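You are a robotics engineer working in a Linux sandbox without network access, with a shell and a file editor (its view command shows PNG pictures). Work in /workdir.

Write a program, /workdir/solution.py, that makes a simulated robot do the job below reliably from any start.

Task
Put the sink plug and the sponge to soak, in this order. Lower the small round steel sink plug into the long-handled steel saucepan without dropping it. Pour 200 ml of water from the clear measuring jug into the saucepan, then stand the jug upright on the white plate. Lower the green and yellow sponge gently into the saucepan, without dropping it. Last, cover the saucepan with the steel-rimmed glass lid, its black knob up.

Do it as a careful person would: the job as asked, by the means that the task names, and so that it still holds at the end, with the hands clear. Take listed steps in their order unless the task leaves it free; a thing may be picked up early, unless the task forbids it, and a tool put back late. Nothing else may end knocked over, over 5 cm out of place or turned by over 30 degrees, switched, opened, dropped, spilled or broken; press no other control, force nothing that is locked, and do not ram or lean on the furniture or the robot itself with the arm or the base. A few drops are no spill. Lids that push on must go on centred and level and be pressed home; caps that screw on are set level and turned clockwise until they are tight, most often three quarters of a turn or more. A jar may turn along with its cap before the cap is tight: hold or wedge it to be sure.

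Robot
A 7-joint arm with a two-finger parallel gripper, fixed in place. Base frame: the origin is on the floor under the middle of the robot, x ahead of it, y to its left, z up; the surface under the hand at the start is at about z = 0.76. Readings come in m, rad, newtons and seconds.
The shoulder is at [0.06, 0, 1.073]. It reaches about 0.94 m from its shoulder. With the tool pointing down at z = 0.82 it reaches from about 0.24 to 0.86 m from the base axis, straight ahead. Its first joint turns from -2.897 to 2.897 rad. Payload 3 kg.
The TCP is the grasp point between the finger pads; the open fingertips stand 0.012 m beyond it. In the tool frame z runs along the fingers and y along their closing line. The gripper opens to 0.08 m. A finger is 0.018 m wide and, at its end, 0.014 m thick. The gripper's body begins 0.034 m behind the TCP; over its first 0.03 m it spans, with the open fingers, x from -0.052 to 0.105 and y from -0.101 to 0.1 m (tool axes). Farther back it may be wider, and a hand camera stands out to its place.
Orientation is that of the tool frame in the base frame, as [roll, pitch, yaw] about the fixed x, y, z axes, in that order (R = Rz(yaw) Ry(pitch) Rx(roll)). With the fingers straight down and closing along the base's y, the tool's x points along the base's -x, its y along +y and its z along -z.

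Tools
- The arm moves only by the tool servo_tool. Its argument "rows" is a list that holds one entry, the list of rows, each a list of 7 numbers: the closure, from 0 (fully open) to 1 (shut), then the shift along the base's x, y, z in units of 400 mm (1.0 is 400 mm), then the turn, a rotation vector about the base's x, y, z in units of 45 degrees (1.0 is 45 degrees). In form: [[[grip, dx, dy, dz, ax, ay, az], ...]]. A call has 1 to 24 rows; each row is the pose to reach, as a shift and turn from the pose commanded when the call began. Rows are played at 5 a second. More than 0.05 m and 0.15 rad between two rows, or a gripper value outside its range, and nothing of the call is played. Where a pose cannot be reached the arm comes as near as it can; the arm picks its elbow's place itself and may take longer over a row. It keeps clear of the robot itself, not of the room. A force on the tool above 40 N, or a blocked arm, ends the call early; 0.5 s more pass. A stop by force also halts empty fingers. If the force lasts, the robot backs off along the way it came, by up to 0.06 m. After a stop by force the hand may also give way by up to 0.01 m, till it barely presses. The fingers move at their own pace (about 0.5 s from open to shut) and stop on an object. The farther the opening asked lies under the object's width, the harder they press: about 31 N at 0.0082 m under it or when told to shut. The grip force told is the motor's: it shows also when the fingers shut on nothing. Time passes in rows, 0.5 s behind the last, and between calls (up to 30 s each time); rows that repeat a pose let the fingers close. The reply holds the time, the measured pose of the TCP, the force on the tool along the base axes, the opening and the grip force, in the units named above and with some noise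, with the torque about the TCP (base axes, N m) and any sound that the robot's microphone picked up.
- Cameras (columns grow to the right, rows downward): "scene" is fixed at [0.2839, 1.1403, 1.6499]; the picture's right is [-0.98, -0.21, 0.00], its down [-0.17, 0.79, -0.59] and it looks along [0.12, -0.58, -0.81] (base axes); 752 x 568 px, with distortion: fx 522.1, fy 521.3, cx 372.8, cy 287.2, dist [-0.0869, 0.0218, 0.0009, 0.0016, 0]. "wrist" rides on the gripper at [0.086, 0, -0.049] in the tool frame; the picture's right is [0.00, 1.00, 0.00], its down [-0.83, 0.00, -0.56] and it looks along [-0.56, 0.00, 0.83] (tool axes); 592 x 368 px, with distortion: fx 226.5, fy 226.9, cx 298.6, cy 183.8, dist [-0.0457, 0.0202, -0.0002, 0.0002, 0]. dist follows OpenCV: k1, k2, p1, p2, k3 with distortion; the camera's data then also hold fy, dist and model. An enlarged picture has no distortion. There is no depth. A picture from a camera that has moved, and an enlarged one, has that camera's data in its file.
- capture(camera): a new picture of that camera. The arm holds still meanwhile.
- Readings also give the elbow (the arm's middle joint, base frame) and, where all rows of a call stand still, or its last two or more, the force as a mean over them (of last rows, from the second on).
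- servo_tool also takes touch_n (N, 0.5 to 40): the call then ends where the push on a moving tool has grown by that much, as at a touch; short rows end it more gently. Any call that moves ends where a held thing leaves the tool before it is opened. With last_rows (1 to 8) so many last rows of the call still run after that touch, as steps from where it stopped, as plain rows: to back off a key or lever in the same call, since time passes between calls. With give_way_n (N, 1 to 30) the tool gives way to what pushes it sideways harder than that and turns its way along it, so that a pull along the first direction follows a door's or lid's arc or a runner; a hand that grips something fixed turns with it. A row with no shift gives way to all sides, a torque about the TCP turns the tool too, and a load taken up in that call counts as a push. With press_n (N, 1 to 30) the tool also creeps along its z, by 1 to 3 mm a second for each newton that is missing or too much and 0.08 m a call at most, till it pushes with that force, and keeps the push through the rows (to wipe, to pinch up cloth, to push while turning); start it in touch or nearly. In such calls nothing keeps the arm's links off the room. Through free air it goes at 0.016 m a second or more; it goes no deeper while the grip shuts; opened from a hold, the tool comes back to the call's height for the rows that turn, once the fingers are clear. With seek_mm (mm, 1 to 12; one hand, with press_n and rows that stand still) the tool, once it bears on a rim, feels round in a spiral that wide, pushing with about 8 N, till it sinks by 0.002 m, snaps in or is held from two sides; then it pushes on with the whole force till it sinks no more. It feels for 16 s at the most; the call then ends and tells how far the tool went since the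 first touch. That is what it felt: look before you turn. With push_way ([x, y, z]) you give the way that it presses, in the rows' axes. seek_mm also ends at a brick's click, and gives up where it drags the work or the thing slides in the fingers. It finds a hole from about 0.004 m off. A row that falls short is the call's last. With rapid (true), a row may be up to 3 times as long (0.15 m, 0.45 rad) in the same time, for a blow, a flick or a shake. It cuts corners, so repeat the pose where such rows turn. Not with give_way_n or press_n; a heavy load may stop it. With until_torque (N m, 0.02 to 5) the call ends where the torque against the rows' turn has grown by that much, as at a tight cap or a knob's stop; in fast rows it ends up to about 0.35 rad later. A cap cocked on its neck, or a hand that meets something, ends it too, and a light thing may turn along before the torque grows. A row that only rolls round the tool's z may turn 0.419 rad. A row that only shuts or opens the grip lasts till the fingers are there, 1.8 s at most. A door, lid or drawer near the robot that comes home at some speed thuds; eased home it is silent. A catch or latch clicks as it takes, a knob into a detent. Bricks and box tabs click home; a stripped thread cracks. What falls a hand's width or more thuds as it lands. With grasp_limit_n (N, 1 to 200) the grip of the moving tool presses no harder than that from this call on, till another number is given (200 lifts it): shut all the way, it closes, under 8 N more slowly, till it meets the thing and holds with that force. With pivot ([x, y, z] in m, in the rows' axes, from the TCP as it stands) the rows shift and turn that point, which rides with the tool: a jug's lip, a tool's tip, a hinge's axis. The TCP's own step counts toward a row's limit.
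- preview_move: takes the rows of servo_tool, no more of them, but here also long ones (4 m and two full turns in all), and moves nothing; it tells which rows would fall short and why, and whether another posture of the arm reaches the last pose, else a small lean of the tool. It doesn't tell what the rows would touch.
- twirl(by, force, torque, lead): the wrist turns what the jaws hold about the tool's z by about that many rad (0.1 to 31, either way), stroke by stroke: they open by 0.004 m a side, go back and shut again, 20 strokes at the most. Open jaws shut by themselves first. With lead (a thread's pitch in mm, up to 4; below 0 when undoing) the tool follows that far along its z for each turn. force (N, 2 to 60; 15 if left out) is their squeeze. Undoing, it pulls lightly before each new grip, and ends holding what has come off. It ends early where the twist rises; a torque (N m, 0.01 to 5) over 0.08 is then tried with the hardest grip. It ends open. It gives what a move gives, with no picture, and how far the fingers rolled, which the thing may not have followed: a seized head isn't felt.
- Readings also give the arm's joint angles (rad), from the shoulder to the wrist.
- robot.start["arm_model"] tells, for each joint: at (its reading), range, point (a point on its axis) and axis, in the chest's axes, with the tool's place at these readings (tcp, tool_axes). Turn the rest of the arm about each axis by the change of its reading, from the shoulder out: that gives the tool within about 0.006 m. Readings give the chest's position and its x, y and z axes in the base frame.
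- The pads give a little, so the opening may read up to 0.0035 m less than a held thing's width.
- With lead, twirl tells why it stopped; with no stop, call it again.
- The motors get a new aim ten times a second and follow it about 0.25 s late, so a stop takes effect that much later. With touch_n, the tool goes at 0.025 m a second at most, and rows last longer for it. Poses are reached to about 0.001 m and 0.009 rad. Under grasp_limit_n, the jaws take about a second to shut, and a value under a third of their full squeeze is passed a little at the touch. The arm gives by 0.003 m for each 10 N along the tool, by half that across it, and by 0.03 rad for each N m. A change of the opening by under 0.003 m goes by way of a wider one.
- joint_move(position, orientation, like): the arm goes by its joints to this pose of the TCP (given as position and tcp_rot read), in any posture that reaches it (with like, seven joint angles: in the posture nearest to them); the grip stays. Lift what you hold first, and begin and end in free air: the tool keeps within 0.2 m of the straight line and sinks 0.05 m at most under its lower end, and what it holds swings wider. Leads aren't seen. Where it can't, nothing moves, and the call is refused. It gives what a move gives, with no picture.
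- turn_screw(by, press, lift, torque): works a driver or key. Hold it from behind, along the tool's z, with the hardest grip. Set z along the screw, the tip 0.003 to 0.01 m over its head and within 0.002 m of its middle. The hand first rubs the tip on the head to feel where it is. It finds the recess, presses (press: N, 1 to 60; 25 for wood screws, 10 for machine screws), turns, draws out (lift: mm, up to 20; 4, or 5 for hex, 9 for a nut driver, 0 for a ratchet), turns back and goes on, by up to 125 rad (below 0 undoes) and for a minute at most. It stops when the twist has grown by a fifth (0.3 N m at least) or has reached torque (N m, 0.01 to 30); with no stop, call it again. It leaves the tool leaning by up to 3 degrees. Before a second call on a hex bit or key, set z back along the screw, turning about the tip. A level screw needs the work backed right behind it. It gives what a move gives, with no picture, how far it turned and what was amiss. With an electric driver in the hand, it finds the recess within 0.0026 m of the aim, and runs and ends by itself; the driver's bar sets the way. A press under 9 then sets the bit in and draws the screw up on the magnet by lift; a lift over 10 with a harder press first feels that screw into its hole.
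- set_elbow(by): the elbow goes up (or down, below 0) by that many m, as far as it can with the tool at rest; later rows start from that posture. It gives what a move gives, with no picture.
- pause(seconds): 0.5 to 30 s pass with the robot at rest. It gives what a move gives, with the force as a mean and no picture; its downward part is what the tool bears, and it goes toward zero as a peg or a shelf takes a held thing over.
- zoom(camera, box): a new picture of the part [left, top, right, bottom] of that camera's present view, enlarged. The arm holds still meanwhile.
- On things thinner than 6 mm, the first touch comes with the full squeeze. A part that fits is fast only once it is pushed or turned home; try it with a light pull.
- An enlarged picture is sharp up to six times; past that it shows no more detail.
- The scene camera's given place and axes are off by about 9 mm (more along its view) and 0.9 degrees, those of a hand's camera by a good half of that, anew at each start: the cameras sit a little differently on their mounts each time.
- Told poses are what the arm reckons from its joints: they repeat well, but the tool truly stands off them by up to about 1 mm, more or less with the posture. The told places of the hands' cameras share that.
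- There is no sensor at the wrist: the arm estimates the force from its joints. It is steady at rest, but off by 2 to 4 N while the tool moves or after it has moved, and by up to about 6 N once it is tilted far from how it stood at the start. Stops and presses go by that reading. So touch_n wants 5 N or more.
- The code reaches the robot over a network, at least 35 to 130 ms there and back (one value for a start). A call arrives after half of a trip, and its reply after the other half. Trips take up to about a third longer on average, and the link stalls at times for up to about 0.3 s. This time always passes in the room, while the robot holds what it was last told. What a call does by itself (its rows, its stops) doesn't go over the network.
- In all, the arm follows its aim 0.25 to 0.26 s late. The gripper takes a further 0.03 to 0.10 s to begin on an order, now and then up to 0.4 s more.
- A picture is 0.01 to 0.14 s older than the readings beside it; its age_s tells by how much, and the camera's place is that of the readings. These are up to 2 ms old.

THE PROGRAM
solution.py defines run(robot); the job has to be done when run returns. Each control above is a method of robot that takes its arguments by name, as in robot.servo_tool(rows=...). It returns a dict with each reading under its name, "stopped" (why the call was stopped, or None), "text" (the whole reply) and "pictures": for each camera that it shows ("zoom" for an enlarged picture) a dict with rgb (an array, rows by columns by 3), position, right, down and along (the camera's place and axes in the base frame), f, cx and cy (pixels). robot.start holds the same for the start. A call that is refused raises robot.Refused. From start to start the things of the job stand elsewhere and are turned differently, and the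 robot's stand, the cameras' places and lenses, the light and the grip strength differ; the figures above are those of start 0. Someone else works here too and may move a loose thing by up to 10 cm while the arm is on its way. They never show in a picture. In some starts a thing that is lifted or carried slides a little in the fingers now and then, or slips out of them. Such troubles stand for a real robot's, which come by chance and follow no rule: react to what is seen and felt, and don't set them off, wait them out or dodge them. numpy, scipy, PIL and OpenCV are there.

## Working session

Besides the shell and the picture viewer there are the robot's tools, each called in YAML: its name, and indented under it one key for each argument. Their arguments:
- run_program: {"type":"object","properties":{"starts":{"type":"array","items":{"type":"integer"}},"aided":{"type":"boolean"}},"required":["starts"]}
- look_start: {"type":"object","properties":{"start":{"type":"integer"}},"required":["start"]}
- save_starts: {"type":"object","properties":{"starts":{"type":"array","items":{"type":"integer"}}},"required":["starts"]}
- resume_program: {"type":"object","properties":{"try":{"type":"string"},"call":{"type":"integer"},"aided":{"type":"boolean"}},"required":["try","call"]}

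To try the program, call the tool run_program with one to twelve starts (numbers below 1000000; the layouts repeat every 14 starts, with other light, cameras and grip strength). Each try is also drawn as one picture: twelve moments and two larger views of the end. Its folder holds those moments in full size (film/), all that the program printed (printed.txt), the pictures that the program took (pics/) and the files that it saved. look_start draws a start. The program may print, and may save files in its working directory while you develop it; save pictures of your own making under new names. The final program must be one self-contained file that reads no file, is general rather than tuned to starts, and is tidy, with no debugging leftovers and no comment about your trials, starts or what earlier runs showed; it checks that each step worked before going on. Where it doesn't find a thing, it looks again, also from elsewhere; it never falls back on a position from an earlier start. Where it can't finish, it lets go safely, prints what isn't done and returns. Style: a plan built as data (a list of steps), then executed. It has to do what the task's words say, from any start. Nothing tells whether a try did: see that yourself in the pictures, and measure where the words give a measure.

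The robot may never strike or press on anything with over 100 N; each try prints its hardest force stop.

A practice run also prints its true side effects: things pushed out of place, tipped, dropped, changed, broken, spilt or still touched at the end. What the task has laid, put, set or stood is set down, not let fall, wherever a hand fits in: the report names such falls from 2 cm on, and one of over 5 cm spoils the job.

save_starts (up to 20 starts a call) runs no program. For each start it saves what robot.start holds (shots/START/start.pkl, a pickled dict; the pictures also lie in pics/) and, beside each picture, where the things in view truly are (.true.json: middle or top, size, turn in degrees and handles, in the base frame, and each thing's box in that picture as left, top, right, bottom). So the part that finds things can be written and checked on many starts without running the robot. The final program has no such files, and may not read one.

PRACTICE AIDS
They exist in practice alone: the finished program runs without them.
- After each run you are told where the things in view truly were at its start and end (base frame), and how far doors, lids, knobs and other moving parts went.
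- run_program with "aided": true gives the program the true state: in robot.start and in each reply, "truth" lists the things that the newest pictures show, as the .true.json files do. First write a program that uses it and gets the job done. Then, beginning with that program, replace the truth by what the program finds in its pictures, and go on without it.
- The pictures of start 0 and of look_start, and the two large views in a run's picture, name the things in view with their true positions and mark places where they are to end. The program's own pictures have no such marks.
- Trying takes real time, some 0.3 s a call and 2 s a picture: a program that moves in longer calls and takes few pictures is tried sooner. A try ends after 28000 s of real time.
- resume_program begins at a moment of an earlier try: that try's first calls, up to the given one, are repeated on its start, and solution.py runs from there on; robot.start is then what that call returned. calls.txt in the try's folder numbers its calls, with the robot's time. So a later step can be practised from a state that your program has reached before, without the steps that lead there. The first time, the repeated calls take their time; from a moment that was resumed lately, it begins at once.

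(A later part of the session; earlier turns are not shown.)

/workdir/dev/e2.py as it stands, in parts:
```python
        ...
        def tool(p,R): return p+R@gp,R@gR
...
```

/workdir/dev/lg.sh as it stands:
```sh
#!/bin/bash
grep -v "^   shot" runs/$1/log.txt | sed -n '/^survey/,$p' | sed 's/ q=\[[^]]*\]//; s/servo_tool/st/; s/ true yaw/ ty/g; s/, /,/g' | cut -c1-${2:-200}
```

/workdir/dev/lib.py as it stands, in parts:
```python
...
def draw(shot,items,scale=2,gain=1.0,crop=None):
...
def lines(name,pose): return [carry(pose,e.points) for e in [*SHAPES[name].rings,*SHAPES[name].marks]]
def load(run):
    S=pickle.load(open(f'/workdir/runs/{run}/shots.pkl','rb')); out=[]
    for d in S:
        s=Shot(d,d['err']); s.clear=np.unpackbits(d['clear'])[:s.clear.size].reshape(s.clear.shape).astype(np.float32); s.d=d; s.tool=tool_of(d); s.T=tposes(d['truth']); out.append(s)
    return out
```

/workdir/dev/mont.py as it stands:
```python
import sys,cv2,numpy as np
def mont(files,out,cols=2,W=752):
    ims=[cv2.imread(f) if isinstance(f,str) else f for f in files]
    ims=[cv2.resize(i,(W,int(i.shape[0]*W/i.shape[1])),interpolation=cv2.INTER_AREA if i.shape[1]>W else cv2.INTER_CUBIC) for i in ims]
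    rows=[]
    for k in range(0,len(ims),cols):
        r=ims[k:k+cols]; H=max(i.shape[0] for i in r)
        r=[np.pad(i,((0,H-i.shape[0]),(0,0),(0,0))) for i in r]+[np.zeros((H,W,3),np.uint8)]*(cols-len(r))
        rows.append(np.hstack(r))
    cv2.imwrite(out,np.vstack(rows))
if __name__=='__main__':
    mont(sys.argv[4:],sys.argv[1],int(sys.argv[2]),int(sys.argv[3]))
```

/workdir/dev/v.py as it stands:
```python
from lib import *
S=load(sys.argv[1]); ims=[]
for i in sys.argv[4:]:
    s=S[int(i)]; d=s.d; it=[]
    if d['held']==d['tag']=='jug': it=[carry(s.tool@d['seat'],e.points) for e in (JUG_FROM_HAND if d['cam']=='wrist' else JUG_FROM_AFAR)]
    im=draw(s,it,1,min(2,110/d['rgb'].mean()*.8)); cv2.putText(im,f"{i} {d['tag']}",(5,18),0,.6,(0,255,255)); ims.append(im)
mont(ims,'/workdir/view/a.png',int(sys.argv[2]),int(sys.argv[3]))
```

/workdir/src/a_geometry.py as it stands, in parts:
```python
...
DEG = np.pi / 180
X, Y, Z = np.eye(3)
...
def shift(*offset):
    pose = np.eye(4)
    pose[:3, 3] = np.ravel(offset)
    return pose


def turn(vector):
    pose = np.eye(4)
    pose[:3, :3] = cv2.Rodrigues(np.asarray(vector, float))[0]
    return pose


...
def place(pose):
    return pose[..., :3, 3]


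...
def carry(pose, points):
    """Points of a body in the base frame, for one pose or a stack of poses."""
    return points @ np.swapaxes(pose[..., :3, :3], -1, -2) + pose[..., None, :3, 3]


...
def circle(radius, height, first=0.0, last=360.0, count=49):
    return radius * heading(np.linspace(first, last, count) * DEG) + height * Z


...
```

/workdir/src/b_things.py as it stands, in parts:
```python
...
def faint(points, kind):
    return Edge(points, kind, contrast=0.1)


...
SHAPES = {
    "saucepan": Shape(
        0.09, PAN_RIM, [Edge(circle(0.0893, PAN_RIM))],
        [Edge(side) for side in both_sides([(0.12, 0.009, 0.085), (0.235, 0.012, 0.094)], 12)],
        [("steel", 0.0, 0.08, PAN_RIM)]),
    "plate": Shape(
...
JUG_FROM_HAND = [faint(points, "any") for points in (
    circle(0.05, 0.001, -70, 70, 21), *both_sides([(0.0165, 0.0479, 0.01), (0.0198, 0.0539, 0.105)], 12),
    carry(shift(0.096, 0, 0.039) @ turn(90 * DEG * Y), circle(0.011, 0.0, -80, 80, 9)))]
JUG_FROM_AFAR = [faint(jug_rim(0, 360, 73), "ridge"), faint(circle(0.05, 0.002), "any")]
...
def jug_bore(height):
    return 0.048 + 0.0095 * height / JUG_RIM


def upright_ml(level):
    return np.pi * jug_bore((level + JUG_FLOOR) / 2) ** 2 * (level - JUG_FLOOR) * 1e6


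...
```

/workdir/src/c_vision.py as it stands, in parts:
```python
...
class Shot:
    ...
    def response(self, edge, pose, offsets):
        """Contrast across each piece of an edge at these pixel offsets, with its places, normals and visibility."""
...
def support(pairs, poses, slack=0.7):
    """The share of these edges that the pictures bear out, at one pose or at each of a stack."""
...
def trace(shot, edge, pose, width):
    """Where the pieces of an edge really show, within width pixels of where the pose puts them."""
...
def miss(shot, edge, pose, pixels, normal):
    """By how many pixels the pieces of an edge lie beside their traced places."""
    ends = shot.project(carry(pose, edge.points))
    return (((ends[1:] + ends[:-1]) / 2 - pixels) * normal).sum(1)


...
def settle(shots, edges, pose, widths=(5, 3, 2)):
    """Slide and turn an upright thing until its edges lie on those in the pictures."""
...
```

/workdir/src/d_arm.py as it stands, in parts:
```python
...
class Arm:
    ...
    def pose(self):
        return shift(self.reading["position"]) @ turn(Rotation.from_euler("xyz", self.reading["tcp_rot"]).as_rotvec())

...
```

View /workdir/runs/011_start8/film.png

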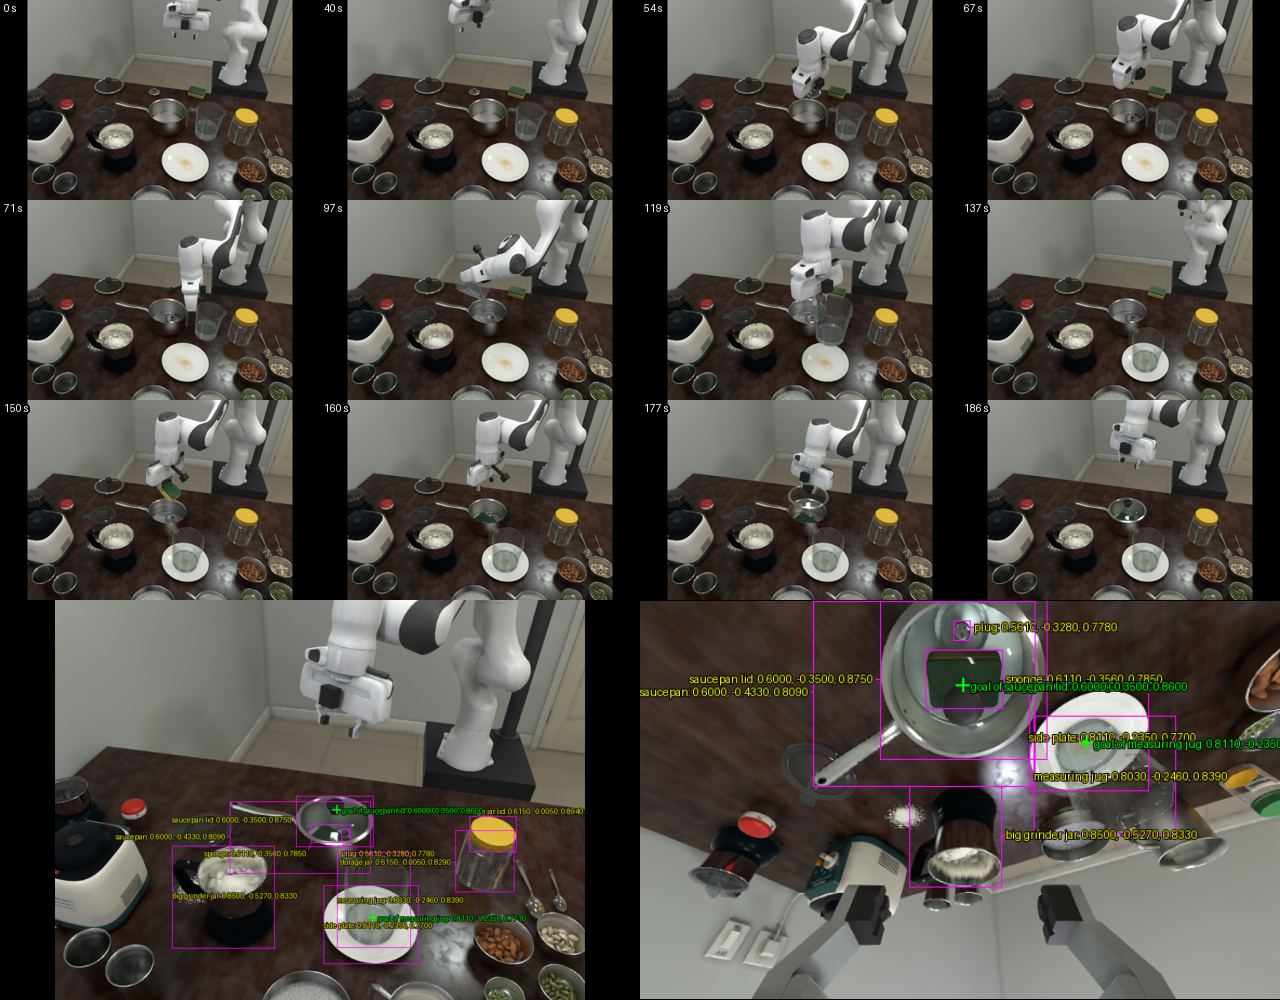

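```bash
cd /workdir && dev/lg.sh 011_start8 170 | sed -n '/^pour/,$p'; echo ======; dev/lg.sh 011_start0 220 | sed -n '/^put_plug/,/Traceback/p'
```

```text
pour () -> None  [377s]
choose (.,.) -> 23 cost 0.00 twist 71 [377s]
  #71 st n=21 t=119.2 p=[0.7669,-0.2831,1.0495] rot=[-3.138,0.195,-2.274] F=[1.1,0.4,-3.5] w=0.0217 42.5 
   search plate [42,43] (<[0.8115,-0.234,0.76] yaw 0.1 tilt 0.0>,0.858) err [0.5,1.0,0.0] ty 92.0 tilt 0
sight_held () -> 0.614 <[0.8115,-0.231,0.9274] yaw -129.2 tilt 0.1> grip <[0.0684,-0.0018,0.1222] yaw -1.0 tilt 168.9> err [-0.1,1.0,3.8] ty -130.0 tilt 1 [388s]
  #76 st n=8 t=121.7 p=[0.7664,-0.2853,0.9283] rot=[-3.136,0.199,-2.286] F=[0.8,-0.5,-3.0] w=0.0217 42.9 
  #77 st n=4 t=123.1 p=[0.7662,-0.2848,0.9003] rot=[-3.137,0.194,-2.295] F=[0.1,-0.8,-2.9] w=0.0217 43.0 
  #78 st n=17 t=125.6 p=[0.7665,-0.2849,0.893] rot=[-3.138,0.188,-2.286] F=[0.0,0.1,-1.1] w=0.0217 43.0 stopped in row 10: the force on the tool changed by as much as was
  #79 st n=12 t=127.2 p=[0.7661,-0.2852,0.8929] rot=[-3.136,0.192,-2.285] F=[0.9,0.6,-2.4] w=0.0217 42.3 stopped in row 5: the force on the tool changed by as much as was
  #80 st n=3 t=128.5 p=[0.7661,-0.2852,0.893] rot=[-3.136,0.194,-2.285] F=[0.5,0.4,-0.4] w=0.0547 0.1 
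  #81 st n=8 t=130.7 p=[0.7627,-0.2889,0.9996] rot=[-3.136,0.192,-2.285] F=[1.0,-0.9,-1.5] w=0.0547 0.2 
read_level (<[0.8115,-0.234,0.766] yaw -130.0 tilt 0.0>,0.012) -> (130.940,0.453)  [404s]
stand_jug () -> None  [404s]
   search sponge [48,49] (<[0.3105,-0.2078,0.76] yaw 165.9 tilt 0.0>,0.448) err [-3.5,17.2,0.0] ty None tilt None
   search sponge [48] (None,0.000) 
   search sponge [49] (<[0.3106,-0.2079,0.76] yaw -13.8 tilt 0.0>,0.508) err [-3.4,17.1,0.0] ty None tilt None
REFUSED joint_move it found no way there; nothing moved
  #86 st n=22 t=136.6 p=[0.2073,-0.1301,1.198] rot=[3.14,-0.163,2.416] F=[1.9,-1.3,-0.8] w=0.0547 0.1 
   search sponge [50,51] (<[0.3148,-0.2242,0.76] yaw 77.1 tilt 0.0>,0.860) err [0.8,0.8,0.0] ty None tilt None
choose (.,.) -> 9 cost 0.10 twist -58 [411s]
  #89 joint_move n= t=138.7 p=[0.3089,-0.2511,1.0002] rot=[3.137,-0.385,1.347] F=[-0.6,-1.0,0.5] w=0.0547 0.0 
   search sponge [52,53] (<[0.3146,-0.224,0.76] yaw 77.4 tilt 0.0>,0.848) err [0.6,1.0,0.0] ty None tilt None
  #92 st n=7 t=140.8 p=[0.3081,-0.2514,0.8283] rot=[-3.138,-0.384,1.347] F=[0.7,0.0,0.3] w=0.0797 0.0 
   search sponge [54,55] (<[0.3144,-0.224,0.76] yaw -103.3 tilt 0.0>,0.819) err [0.4,1.0,0.0] ty None tilt None
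  #95 st n=3 t=143.1 p=[0.308,-0.2514,0.7895] rot=[-3.138,-0.384,1.339] F=[-0.2,-0.1,0.9] w=0.0797 0.0 
  #96 st n=3 t=144.5 p=[0.308,-0.2516,0.7899] rot=[-3.138,-0.384,1.339] F=[-0.5,-0.1,1.1] w=0.0486 4.2 
  #97 st n=11 t=147.2 p=[0.3081,-0.2514,0.9535] rot=[3.138,-0.382,1.339] F=[0.0,-0.7,-1.1] w=0.0485 3.5 
pick (sponge,.,.) -> None  [426s]
choose (.,.) -> 0 cost 0.68 twist -86 [429s]
  #100 st n=12 t=150.3 p=[0.6015,-0.3638,0.9998] rot=[-3.14,-0.002,1.058] F=[-0.1,0.1,-0.9] w=0.0485 3.5 
   search saucepan [58,59] (<[0.6004,-0.3485,0.76] yaw -88.6 tilt 0.0>,0.871) err [2.4,1.5,-0.5] ty -90.0 tilt 0
  #103 st n=14 t=153.9 p=[0.6016,-0.3629,0.8409] rot=[-3.14,-0.002,1.066] F=[-0.5,0.4,0.5] w=0.0485 3.9 
  #104 st n=9 t=156.3 p=[0.6015,-0.3628,0.8211] rot=[3.14,0.003,1.08] F=[0.9,-0.8,0.7] w=0.0485 4.1 
  #107 st n=3 t=157.7 p=[0.6014,-0.3628,0.821] rot=[3.14,0.003,1.08] F=[0.7,-1.2,0.8] w=0.0725 0.0 
  #108 st n=8 t=159.9 p=[0.6013,-0.3626,0.9999] rot=[3.14,0.003,1.082] F=[0.9,-0.1,-1.8] w=0.0725 0.0 
   search sponge [62,63] (<[0.6105,-0.3544,0.765] yaw 60.2 tilt 0.0>,0.592) err [-0.5,1.6,-4.0] ty None tilt None
   search sponge [62] (<[0.6129,-0.3556,0.765] yaw 60.1 tilt 0.0>,0.600) err [1.9,0.4,-4.0] ty None tilt None
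   search sponge [63] (<[0.6081,-0.3541,0.765] yaw 61.2 tilt 0.0>,0.600) err [-2.9,1.9,-4.0] ty None tilt None
put_sponge () -> None  [462s]
   search lid [66,67] (<[0.3544,-0.7535,0.76] yaw 0.0 tilt 0.0>,0.719) err [2.4,0.5,0.0] ty 4.0 tilt 0
choose (.,.) -> 45 cost 0.49 twist -1 [464s]
  #115 joint_move n= t=163.4 p=[0.354,-0.7538,0.9995] rot=[-3.14,0.176,1.923] F=[1.9,0.3,-0.2] w=0.0725 0.0 
   search lid [68,69] (<[0.3532,-0.7535,0.76] yaw -0.3 tilt 0.0>,0.769) err [1.2,0.5,0.0] ty 4.0 tilt 0
  #118 st n=7 t=165.7 p=[0.3536,-0.7525,0.8503] rot=[-3.138,0.176,1.923] F=[0.2,0.2,0.4] w=0.0665 0.1 
   search lid [70,71] (<[0.3529,-0.7533,0.76] yaw 1.0 tilt 0.0>,0.708) err [0.9,0.7,0.0] ty 4.0 tilt 0
  #121 st n=3 t=168.2 p=[0.3524,-0.7538,0.8097] rot=[3.138,0.171,1.916] F=[1.1,0.2,-0.1] w=0.0665 0.0 
  #122 st n=3 t=169.6 p=[0.3523,-0.7537,0.8098] rot=[3.138,0.171,1.916] F=[0.7,-0.1,-0.1] w=0.04 42.4 
  #123 st n=11 t=172.3 p=[0.3531,-0.7539,0.9752] rot=[3.138,0.171,1.916] F=[1.2,1.3,-3.9] w=0.04 42.9 
pick (lid,.,.) -> None  [475s]
sight_held () -> 0.331 <[0.3537,-0.7535,0.9254] yaw 1.0 tilt 0.0> grip <[-0.0006,-0.0004,0.0498] yaw 108.8 tilt 170.2> err [0.7,0.5,-0.6] ty 4.0 tilt 0 [477s]
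choose (.,.) -> 4 cost 0.00 twist 2 [477s]
  #126 st n=18 t=176.7 p=[0.6007,-0.3484,0.9752] rot=[3.138,0.178,2.597] F=[0.3,-0.8,-3.5] w=0.04 42.8 
   search saucepan [74,75] (<[0.6003,-0.3491,0.76] yaw -89.7 tilt 0.0>,0.705) err [0.8,0.9,-0.5] ty -90.0 tilt 0
sight_held () -> 0.430 <[0.6012,-0.348,0.9254] yaw 40.0 tilt 0.4> grip <[-0.0006,-0.0004,0.0498] yaw 108.8 tilt 170.2> err [1.0,1.2,0.4] ty 43.0 tilt 0 [484s]
  #131 st n=7 t=179.1 p=[0.5996,-0.3499,0.9069] rot=[-3.142,0.171,2.599] F=[0.6,2.1,-2.0] w=0.04 43.1 
  #132 st n=16 t=181.9 p=[0.6003,-0.35,0.8959] rot=[3.138,0.171,2.597] F=[0.6,0.6,-0.8] w=0.04 42.6 stopped in row 11: the force on the tool changed by as much as was ask
  #133 st n=3 t=183.3 p=[0.6004,-0.35,0.896] rot=[3.138,0.171,2.597] F=[1.5,0.2,0.2] w=0.066 0.0 
  #134 st n=8 t=185.4 p=[0.5999,-0.3504,1.0997] rot=[3.138,0.171,2.597] F=[0.7,0.8,-1.2] w=0.066 0.0 
   search lid [78,79] (<[0.6003,-0.3496,0.846] yaw -0.0 tilt 0.0>,0.766) err [0.3,0.4,0.0] ty 43.0 tilt 0
put_lid () -> None  [496s]
======
put_plug () -> None  [99s]
   search jug [15,16] (<[0.1805,0.4153,0.76] yaw 133.1 tilt 0.0>,0.715) err [-0.9,-0.6,0.5] ty 133.0 tilt 0
read_level (<[0.1805,0.4153,0.76] yaw 133.1 tilt 0.0>,0.028) -> (310.431,0.524)  [103s]
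   search jug [19,20] (<[0.1804,0.4151,0.76] yaw 133.1 tilt 0.0>,0.719) err [-1.0,-0.7,0.5] ty 133.0 tilt 0
choose (.,.) -> 0 cost 1.75 twist 232 [105s]
  #34 joint_move n= t=71.4 p=[0.1342,0.4644,0.9999] rot=[3.142,0.169,2.328] F=[1.7,-0.8,-0.3] w=0.0304 0.0 
   search jug [21,22] (<[0.1804,0.4153,0.76] yaw 132.3 tilt 0.0>,0.702) err [-0.9,-0.3,0.5] ty 133.0 tilt 0
  #37 st n=4 t=73.1 p=[0.1309,0.4693,0.9272] rot=[-3.141,0.181,2.304] F=[0.6,-0.5,-1.1] w=0.0444 0.0 
   search jug [23,24] (<[0.1806,0.4155,0.76] yaw 49.5 tilt 0.0>,0.585) err [19.5,0.1,0.5] ty 133.0 tilt 0
SETBACK in pick the jug has been moved
SETBACK in take_jug the jug has been moved
SETBACK in pour the jug has been moved
Traceback (most recent call last):
```

```bash
cd /workdir && cat > dev/t13.py <<'E'
from lib import *
S=load('011_start0'); ims=[]
for i in (21,22,23,24):
    s=S[i]; pose=s.d['where']['jug']
    ims.append(draw(s,lines('jug',pose),2,1.5,crop=0.9 if i%2==0 else None))
    print(i,[round(float(support([(s,e)],pose,1.5)),2) for e in SHAPES['jug'].marks],[int(s.response(e,pose,np.zeros(1))[3].sum()) for e in SHAPES['jug'].marks])
mont(ims,'/workdir/view/a.png',2,700)
sh=S[23:25]; pose=S[23].d['where']['jug']
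ys=np.arange(0,360,1.5); sc=support(product(sh,SHAPES['jug'].marks),np.array([pose@turn(y*DEG*Z) for y in ys]),1.5)
print([(ys[k],round(sc[k],2)) for k in np.argsort(-sc)[:8]], sc[0])
E
rm -f view/a.png; python dev/t13.py
```

```text
21 [0.62, 0.69, 0.82] [12, 7, 7]
22 [0.23, 0.98, 0.91] [10, 7, 7]
23 [0.17, 0.53, 0.73] [12, 7, 7]
24 [0.16, 0.97, 0.91] [12, 6, 6]
[(np.float64(279.0), np.float64(0.69)), (np.float64(135.0), np.float64(0.68)), (np.float64(280.5), np.float64(0.67)), (np.float64(277.5), np.float64(0.66)), (np.float64(264.0), np.float64(0.66)), (np.float64(138.0), np.float64(0.65)), (np.float64(228.0), np.float64(0.65)), (np.float64(267.0), np.float64(0.65))] 0.4812761688232422
```

View /workdir/view/a.png

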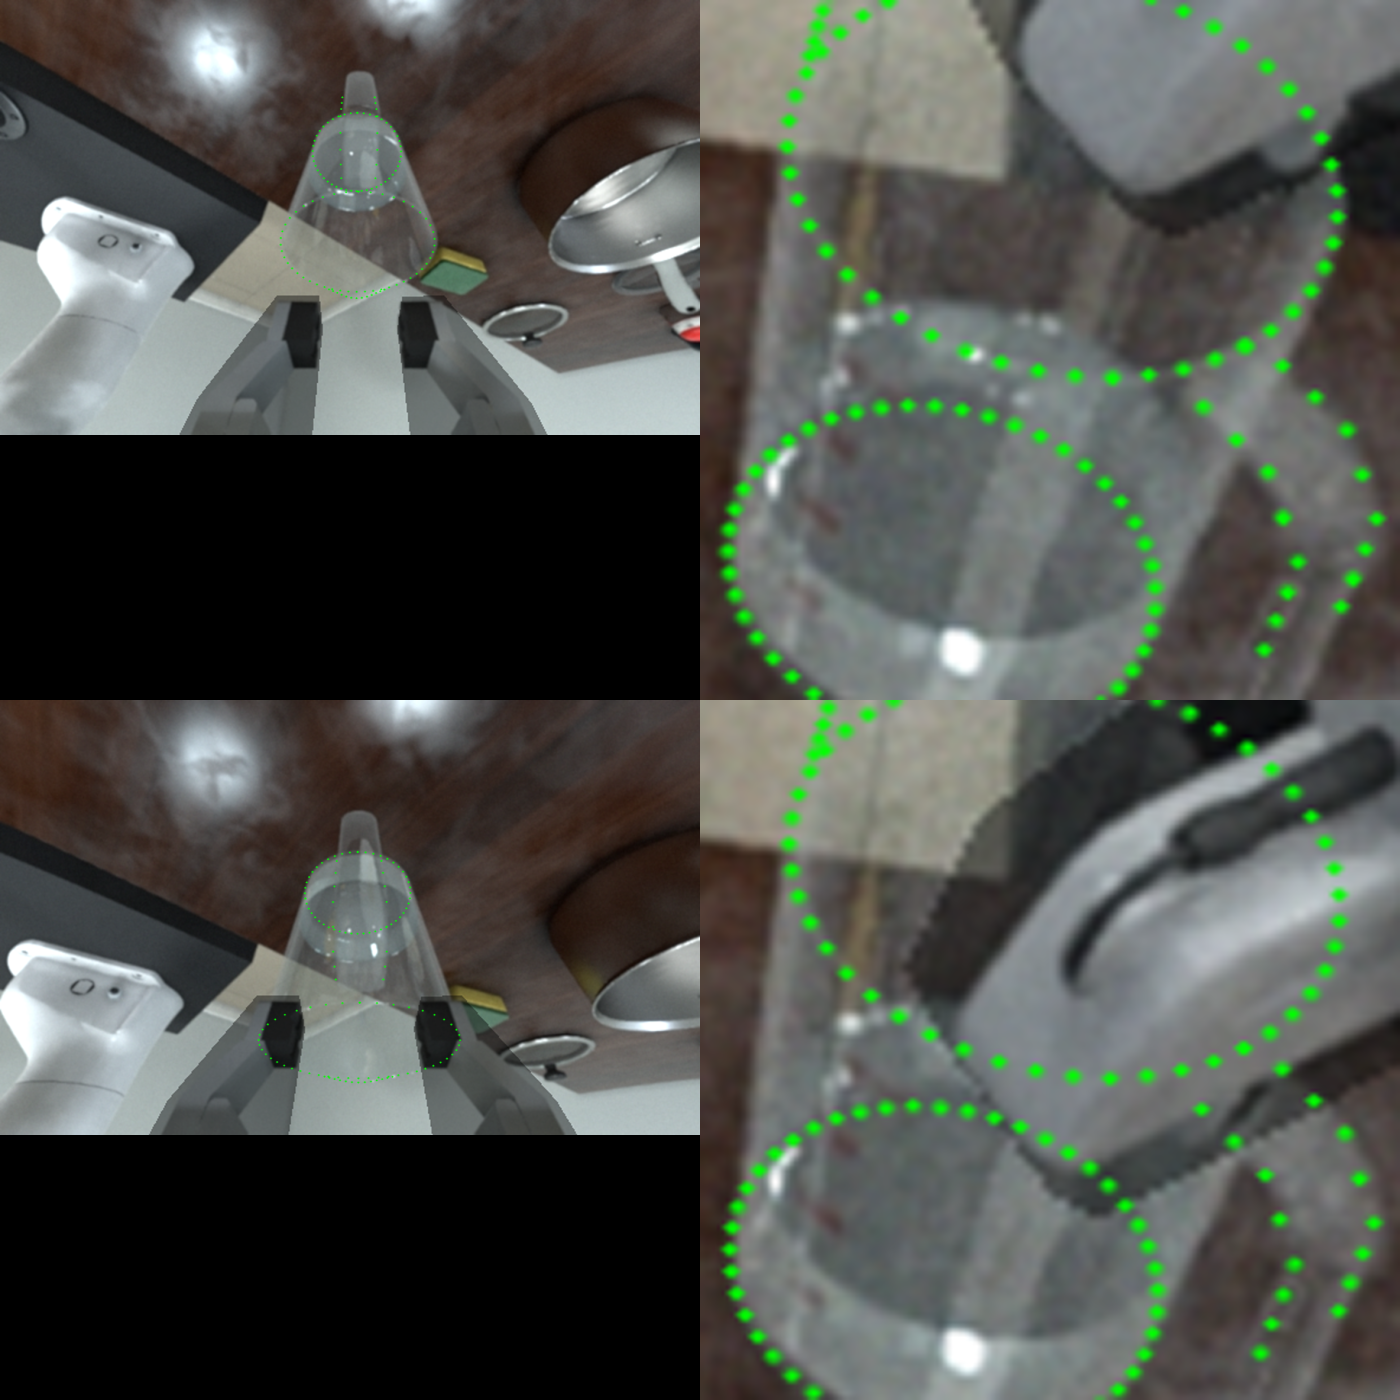

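```bash
cd /workdir && grep -v search runs/011_start8/log.txt | sed -n '/^put_plug/,/^stand_jug/p' | sed 's/ q=\[[^]]*\]//; s/servo_tool/st/; s/, /,/g' | grep -v "  #" | cut -c1-190
```

```text
put_plug () -> None  [93s]
   shot 15 wrist jug
   shot 16 scene jug
   shot 17 wrist jug
   shot 18 scene jug
read_level (<[0.6202,-0.1585,0.76] yaw -89.3 tilt 0.0>,0.028) -> (310.431,0.459)  [98s]
   shot 19 wrist jug
   shot 20 scene jug
choose (.,.) -> 0 cost 0.45 twist 113 [100s]
   shot 21 wrist jug
   shot 22 scene jug
   shot 23 wrist jug
   shot 24 scene jug
pick (jug,.,.) -> None  [112s]
   shot 25 wrist jug
   shot 26 scene jug
sight_held () -> 0.708 <[0.6219,-0.1501,0.9249] yaw -91.1 tilt 1.2> grip <[0.0675,0.0002,0.1273] yaw -0.1 tilt 169.8> err [0.1,0.9,-0.6] true yaw -91.0 tilt 1 [114s]
take_jug () -> None  [114s]
choose (.,.) -> 23 cost 0.00 twist 98 [114s]
   shot 27 wrist saucepan
   shot 28 scene saucepan
   shot 29 wrist jug
   shot 30 scene jug
sight_held () -> 0.722 <[0.4781,-0.4962,0.8732] yaw -129.9 tilt 52.3> grip <[0.0677,0.0002,0.1274] yaw -0.6 tilt 169.8> err [0.6,0.9,-0.3] true yaw -131.0 tilt 52 [137s]
   shot 31 wrist jug
   shot 32 scene jug
sight_held () -> 0.697 <[0.475,-0.4984,0.8991] yaw -128.9 tilt 66.9> grip <[0.068,-0.0007,0.127] yaw -1.0 tilt 169.7> err [0.7,0.6,-0.4] true yaw -131.0 tilt 67 [221s]
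   shot 33 wrist jug
read_tilt () -> (1.171,1.168,0.958)  [224s]
   shot 34 wrist jug
   shot 35 scene jug
sight_held () -> 0.683 <[0.4758,-0.4961,0.9055] yaw -129.3 tilt 69.9> grip <[0.0683,-0.001,0.127] yaw -1.0 tilt 169.8> err [0.4,0.9,-1.3] true yaw -132.0 tilt 70 [283s]
   shot 36 wrist jug
read_tilt () -> (1.217,1.220,1.032)  [286s]
   shot 37 wrist jug
   shot 38 scene jug
sight_held () -> 0.663 <[0.476,-0.4977,0.9072] yaw -131.0 tilt 70.8> grip <[0.0681,-0.0007,0.1269] yaw -0.7 tilt 169.7> err [0.8,0.9,-0.6] true yaw -133.0 tilt 71 [333s]
   shot 39 wrist jug
read_tilt () -> (1.227,1.236,1.042)  [336s]
   shot 40 wrist jug
   shot 41 scene jug
sight_held () -> 0.554 <[0.5303,-0.4311,0.9255] yaw -129.9 tilt 1.3> grip <[0.0674,-0.0014,0.1246] yaw -0.7 tilt 168.8> err [0.2,-0.6,1.3] true yaw -131.0 tilt 0 [377s]
pour () -> None  [377s]
choose (.,.) -> 23 cost 0.00 twist 71 [377s]
   shot 42 wrist plate
   shot 43 scene plate
   shot 44 wrist jug
   shot 45 scene jug
sight_held () -> 0.614 <[0.8115,-0.231,0.9274] yaw -129.2 tilt 0.1> grip <[0.0684,-0.0018,0.1222] yaw -1.0 tilt 168.9> err [-0.1,1.0,3.8] true yaw -130.0 tilt 1 [388s]
   shot 46 wrist jug
   shot 47 scene jug
read_level (<[0.8115,-0.234,0.766] yaw -130.0 tilt 0.0>,0.012) -> (130.940,0.453)  [404s]
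stand_jug () -> None  [404s]
```

```bash
cd /workdir && rm -f view/a.png; python dev/v.py 011_start8 4 480 17 18 25 26 40 41 44 45 46 47 13 14
```

```text
(no output)
```

View /workdir/view/a.png

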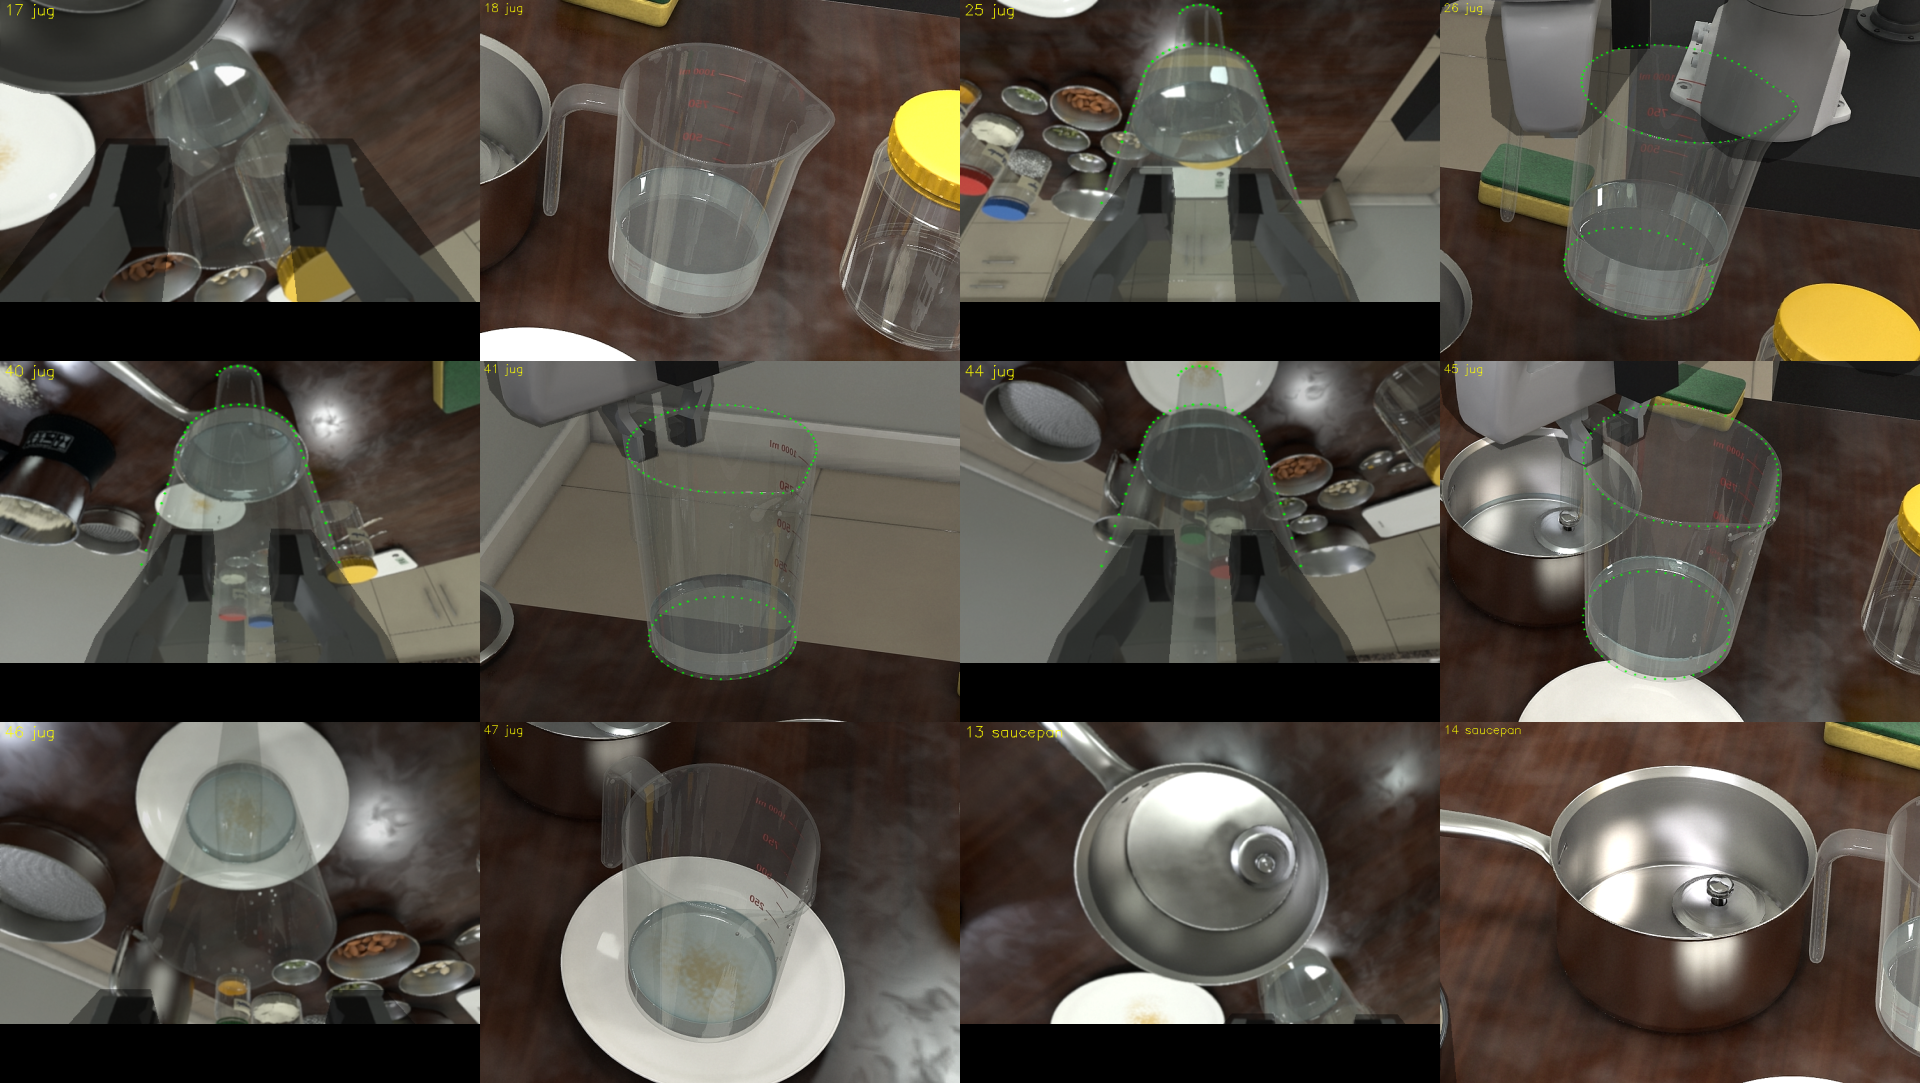

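```bash
cd /workdir && cat > dev/t12.py <<'E'
from lib import *
S=load(sys.argv[1])
def peaks(s,pose):
    hs=np.arange(-0.006,0.12,0.00025)
    sc=np.array([support([(s,faint(circle(jug_bore(h),0),'any'))],shift(carry(pose,h*Z[None])[0]),0) for h in hs])
    pk=[(round(hs[k]*1000,1),round(sc[k],2)) for k in np.argsort(-sc) if sc[k]==sc[max(0,k-5):k+6].max()][:3]
    return [(float(a),float(b),round(upright_ml(a/1000))) for a,b in pk],float(np.median(sc).round(2))
for i in map(int,sys.argv[2:]):
    s=S[i]; d=s.d
    pose=s.tool@d['seat'] if d['held'] else d['where']['jug']
    p2=settle([s],JUG_FROM_AFAR if d['cam']=='scene' or not d['held'] else JUG_FROM_HAND,pose)
    print(i,d['cam'],d['held'],'raw',*peaks(s,pose),'| settled',np.round((place(p2)-place(pose))*1000,1),*peaks(s,p2))
E
python dev/t12.py 011_start8 17 18 25 26 40 41 44 45 46 47; python dev/t12.py 011_start0 17 18
```

```text
17 wrist None raw [(44.5, 0.59, 317), (48.5, 0.46, 349), (14.3, 0.39, 80)] 0.27 | settled [ 1.1 -0.3  0. ] [(44.3, 0.64, 315), (-5.5, 0.38, -65), (19.3, 0.37, 118)] 0.26
18 scene None raw [(43.8, 0.79, 311), (2.5, 0.53, -7), (0.0, 0.5, -25)] 0.21 | settled [-0.2  0.   0. ] [(43.5, 0.8, 308), (2.3, 0.53, -9), (-0.2, 0.5, -27)] 0.22
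25 wrist jug raw [(43.3, 0.73, 307), (47.5, 0.46, 341), (75.8, 0.43, 582)] 0.3 | settled [ 0.1 -1.5  0. ] [(44.3, 0.77, 315), (48.5, 0.5, 349), (104.0, 0.46, 838)] 0.31
26 scene jug raw [(43.5, 0.76, 308), (3.3, 0.51, -1), (-1.5, 0.44, -36)] 0.21 | settled [1.9 0.2 0. ] [(44.8, 0.78, 319), (4.8, 0.54, 10), (-0.2, 0.45, -27)] 0.22
40 wrist jug raw [(22.5, 0.71, 142), (20.3, 0.67, 126), (98.3, 0.46, 785)] 0.32 | settled [-1.3 -0.6  0. ] [(21.0, 0.66, 131), (22.8, 0.65, 145), (87.3, 0.49, 684)] 0.32
41 scene jug raw [(21.5, 0.77, 135), (3.3, 0.51, -1), (-1.5, 0.47, -36)] 0.16 | settled [ 0.9  0.6 -0. ] [(22.3, 0.77, 141), (3.8, 0.55, 2), (5.3, 0.54, 13)] 0.16
44 wrist jug raw [(21.5, 0.7, 135), (5.0, 0.48, 11), (10.5, 0.46, 52)] 0.31 | settled [-0.1  0.1 -0. ] [(21.5, 0.7, 135), (5.0, 0.48, 11), (10.8, 0.46, 54)] 0.31
45 scene jug raw [(19.3, 0.52, 118), (-3.0, 0.37, -47), (6.0, 0.36, 18)] 0.23 | settled [-1.8  1.  -0. ] [(17.8, 0.62, 107), (-0.7, 0.42, -31), (-5.8, 0.4, -67)] 0.23
46 wrist None raw [(21.3, 0.66, 133), (7.3, 0.64, 28), (16.3, 0.54, 95)] 0.28 | settled [2.2 1.5 0. ] [(20.0, 0.65, 123), (7.5, 0.64, 29), (13.3, 0.5, 73)] 0.25
47 scene None raw [(19.0, 0.59, 116), (1.5, 0.47, -15), (6.3, 0.44, 21)] 0.2 | settled [0.8 0.5 0. ] [(20.8, 0.69, 129), (2.5, 0.55, -7), (8.8, 0.49, 39)] 0.21
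17 wrist None raw [(44.3, 0.79, 315), (-3.7, 0.58, -52), (2.0, 0.52, -11)] 0.29 | settled [-0.7 -0.3  0. ] [(43.8, 0.79, 311), (-4.5, 0.58, -58), (1.0, 0.53, -18)] 0.28
18 scene None raw [(42.3, 0.6, 299), (-2.7, 0.51, -45), (1.5, 0.44, -15)] 0.24 | settled [-1.4  0.7  0. ] [(44.0, 0.77, 312), (3.8, 0.52, 2), (2.3, 0.52, -9)] 0.23
```

```bash
cd /workdir && cat > dev/t14.py <<'E'
from lib import *
S=load('011_start8'); ims=[]
good=S[29].d['seat']
for i in (40,41,44,45):
    s=S[i]; E=JUG_FROM_HAND if s.d['cam']=='wrist' else JUG_FROM_AFAR
    pose=s.tool@good
    for e in E:
        px,n=trace(s,e,pose,10); m=miss(s,e,pose,px,n/np.maximum(np.linalg.norm(n,axis=1,keepdims=True),1e-9))
        print(i,np.round(m[::2 if len(m)<30 else 4],1))
    ims.append(draw(s,[carry(pose,e.points) for e in E],2,1.6,crop=1.15))
mont(ims,'/workdir/view/a.png',2,800)
E
rm -f view/a.png; python dev/t14.py
```

```text
40 [-2.8 -2.4 -2.  -1.8  4.   4.3  4.5 -1.5  4.5  0.2]
40 [-3.9  0.2  6.5  1.2 -0.1  4.1]
40 [5.1 5.7 2.4 2.3 2.1 2. ]
40 [-0.  -0.3 -0.5  1.3]
41 [ 0.   0.   0.   0.  -1.  -1.4 -1.6 -1.4  0.4 -2.9 -4.9  4.4 -4.4 -4.8  8.5  0.6  0.9  0. ]
41 [ 0.   0.5  1.4 -0.5  6.3  5.8  5.2 -3.   1.1  0.   0.   0. ]
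44 [-2.6 -2.4 -5.2  3.7  4.1  4.6  4.6 -0.6 -0.6 -0.3]
44 [ 0.4  0.1 -0.   0.2 -0.3  0.4]
44 [ 2.9  2.7  2.2 -0.6  2.4  2. ]
44 [ 0.6 -0.7  2.9  1.4]
45 [ 0.   0.   0.  -3.6  1.2  2.2  2.5  2.8  3.2 -5.  -3.5 -3.8 -4.3 -3.9 -2.4 -3.  -2.1  0. ]
45 [-7.2 -3.3  2.  -2.5  8.8  7.8 -1.6 -3.9 -7.4  0.   0.   0. ]
```

View /workdir/view/a.png

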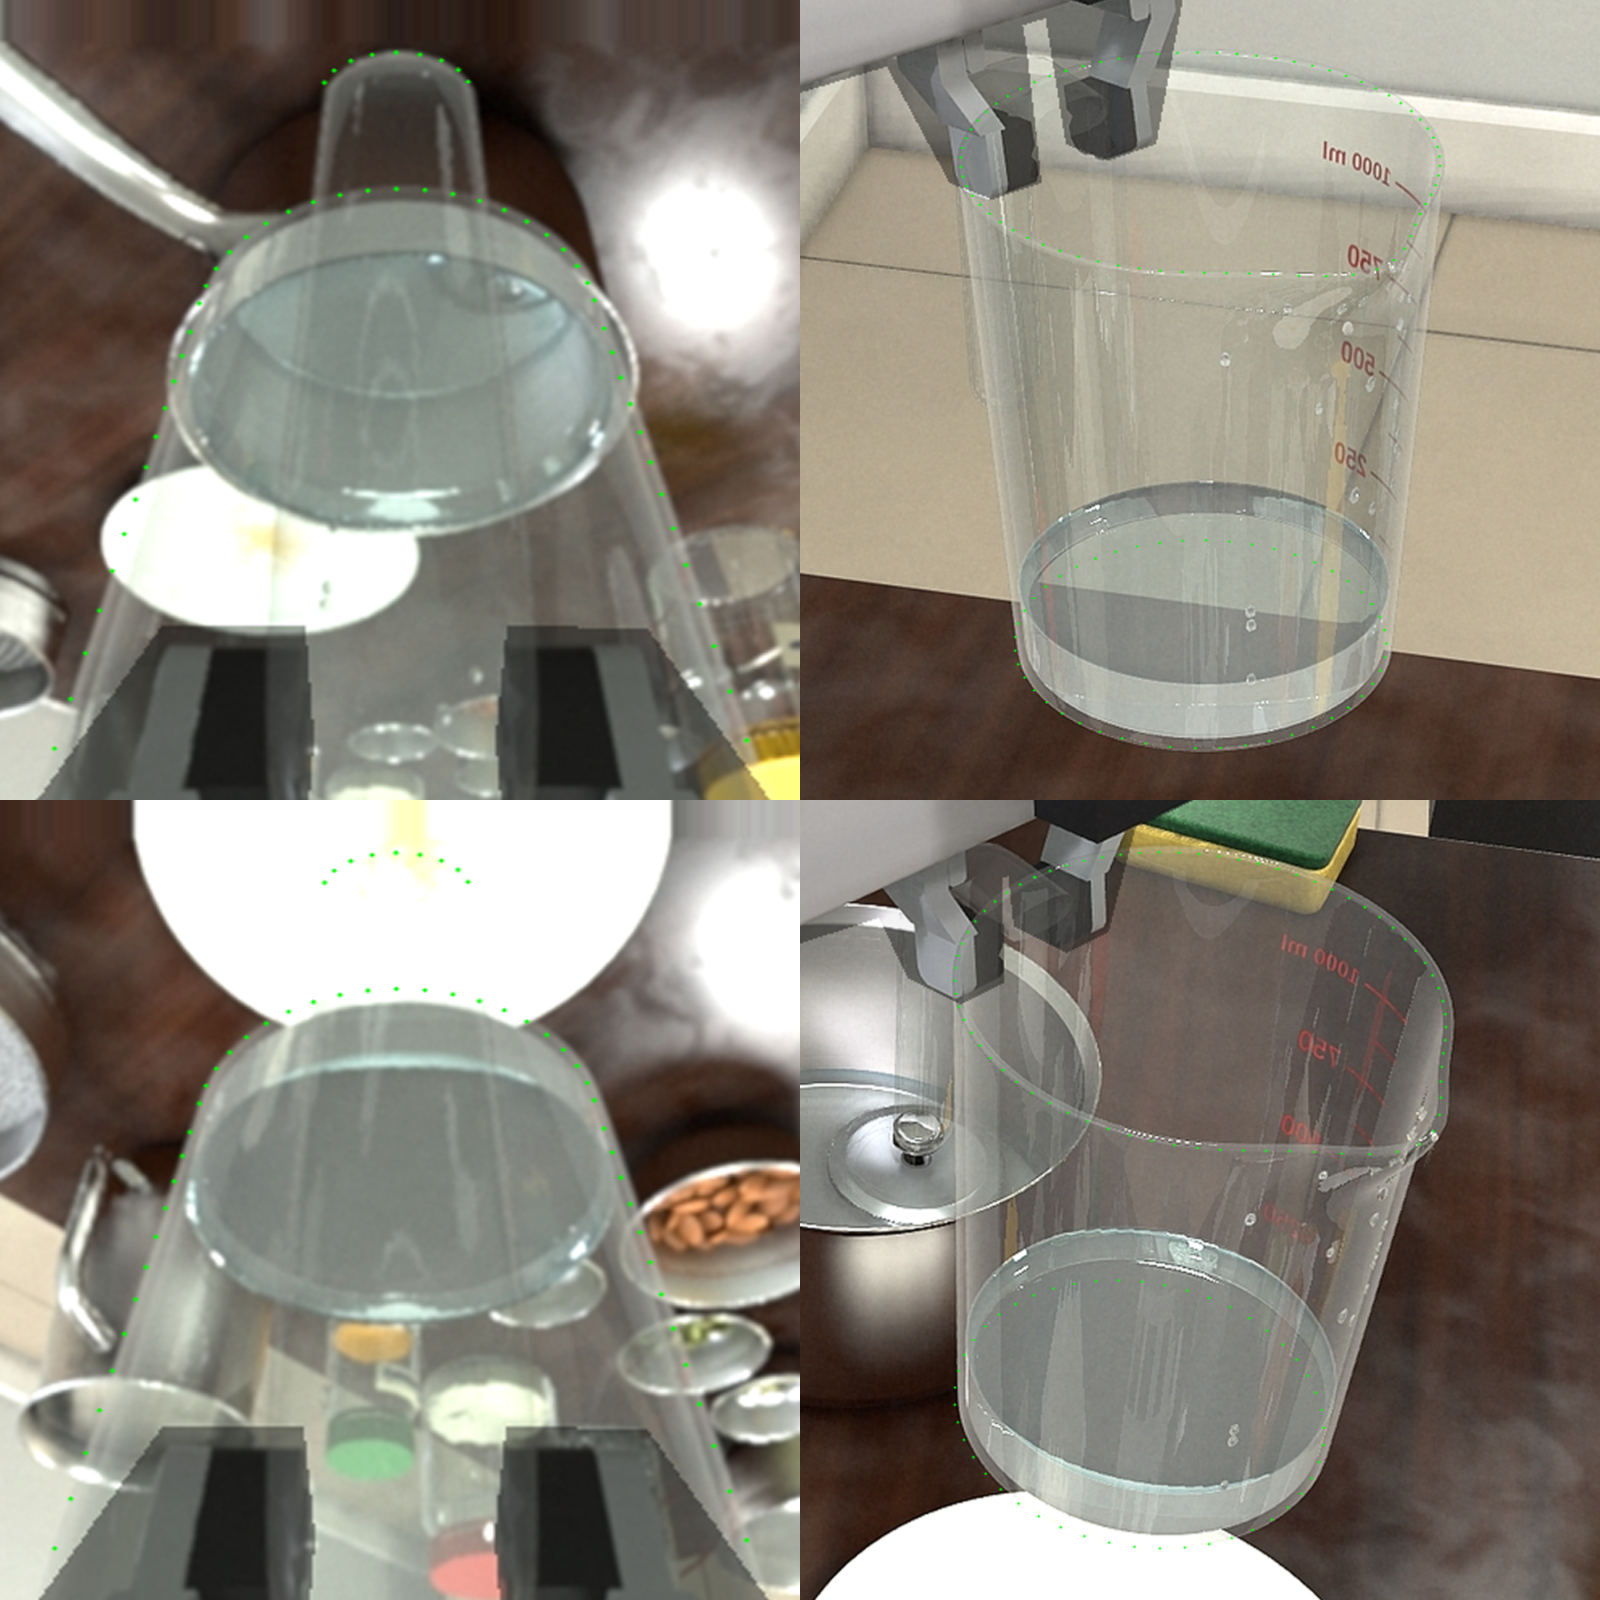

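```bash
cd /workdir && cat > dev/v.py <<'E'
from lib import *
S=load(sys.argv[1]); ims=[]
for i in sys.argv[4:]:
    s=S[int(i)]; d=s.d; it=[]
    if d['held']==d['tag']=='jug': it=[carry(s.tool@d['seat'],e.points) for e in (JUG_FROM_HAND if d['cam']=='wrist' else JUG_FROM_AFAR)]
    elif d['held']==d['tag']: it=lines(d['held'],s.tool@d['seat'])
    im=draw(s,it,1,min(2,110/d['rgb'].mean()*.8)); cv2.putText(im,f"{i} {d['tag']}",(5,18),0,.6,(0,255,255)); ims.append(im)
mont(ims,'/workdir/view/a.png',int(sys.argv[2]),int(sys.argv[3]))
E
rm -f view/a.png; python dev/v.py 011_start8 4 480 56 57 60 61 62 65 72 73 76 77 80 81
```

```text
(no output)
```

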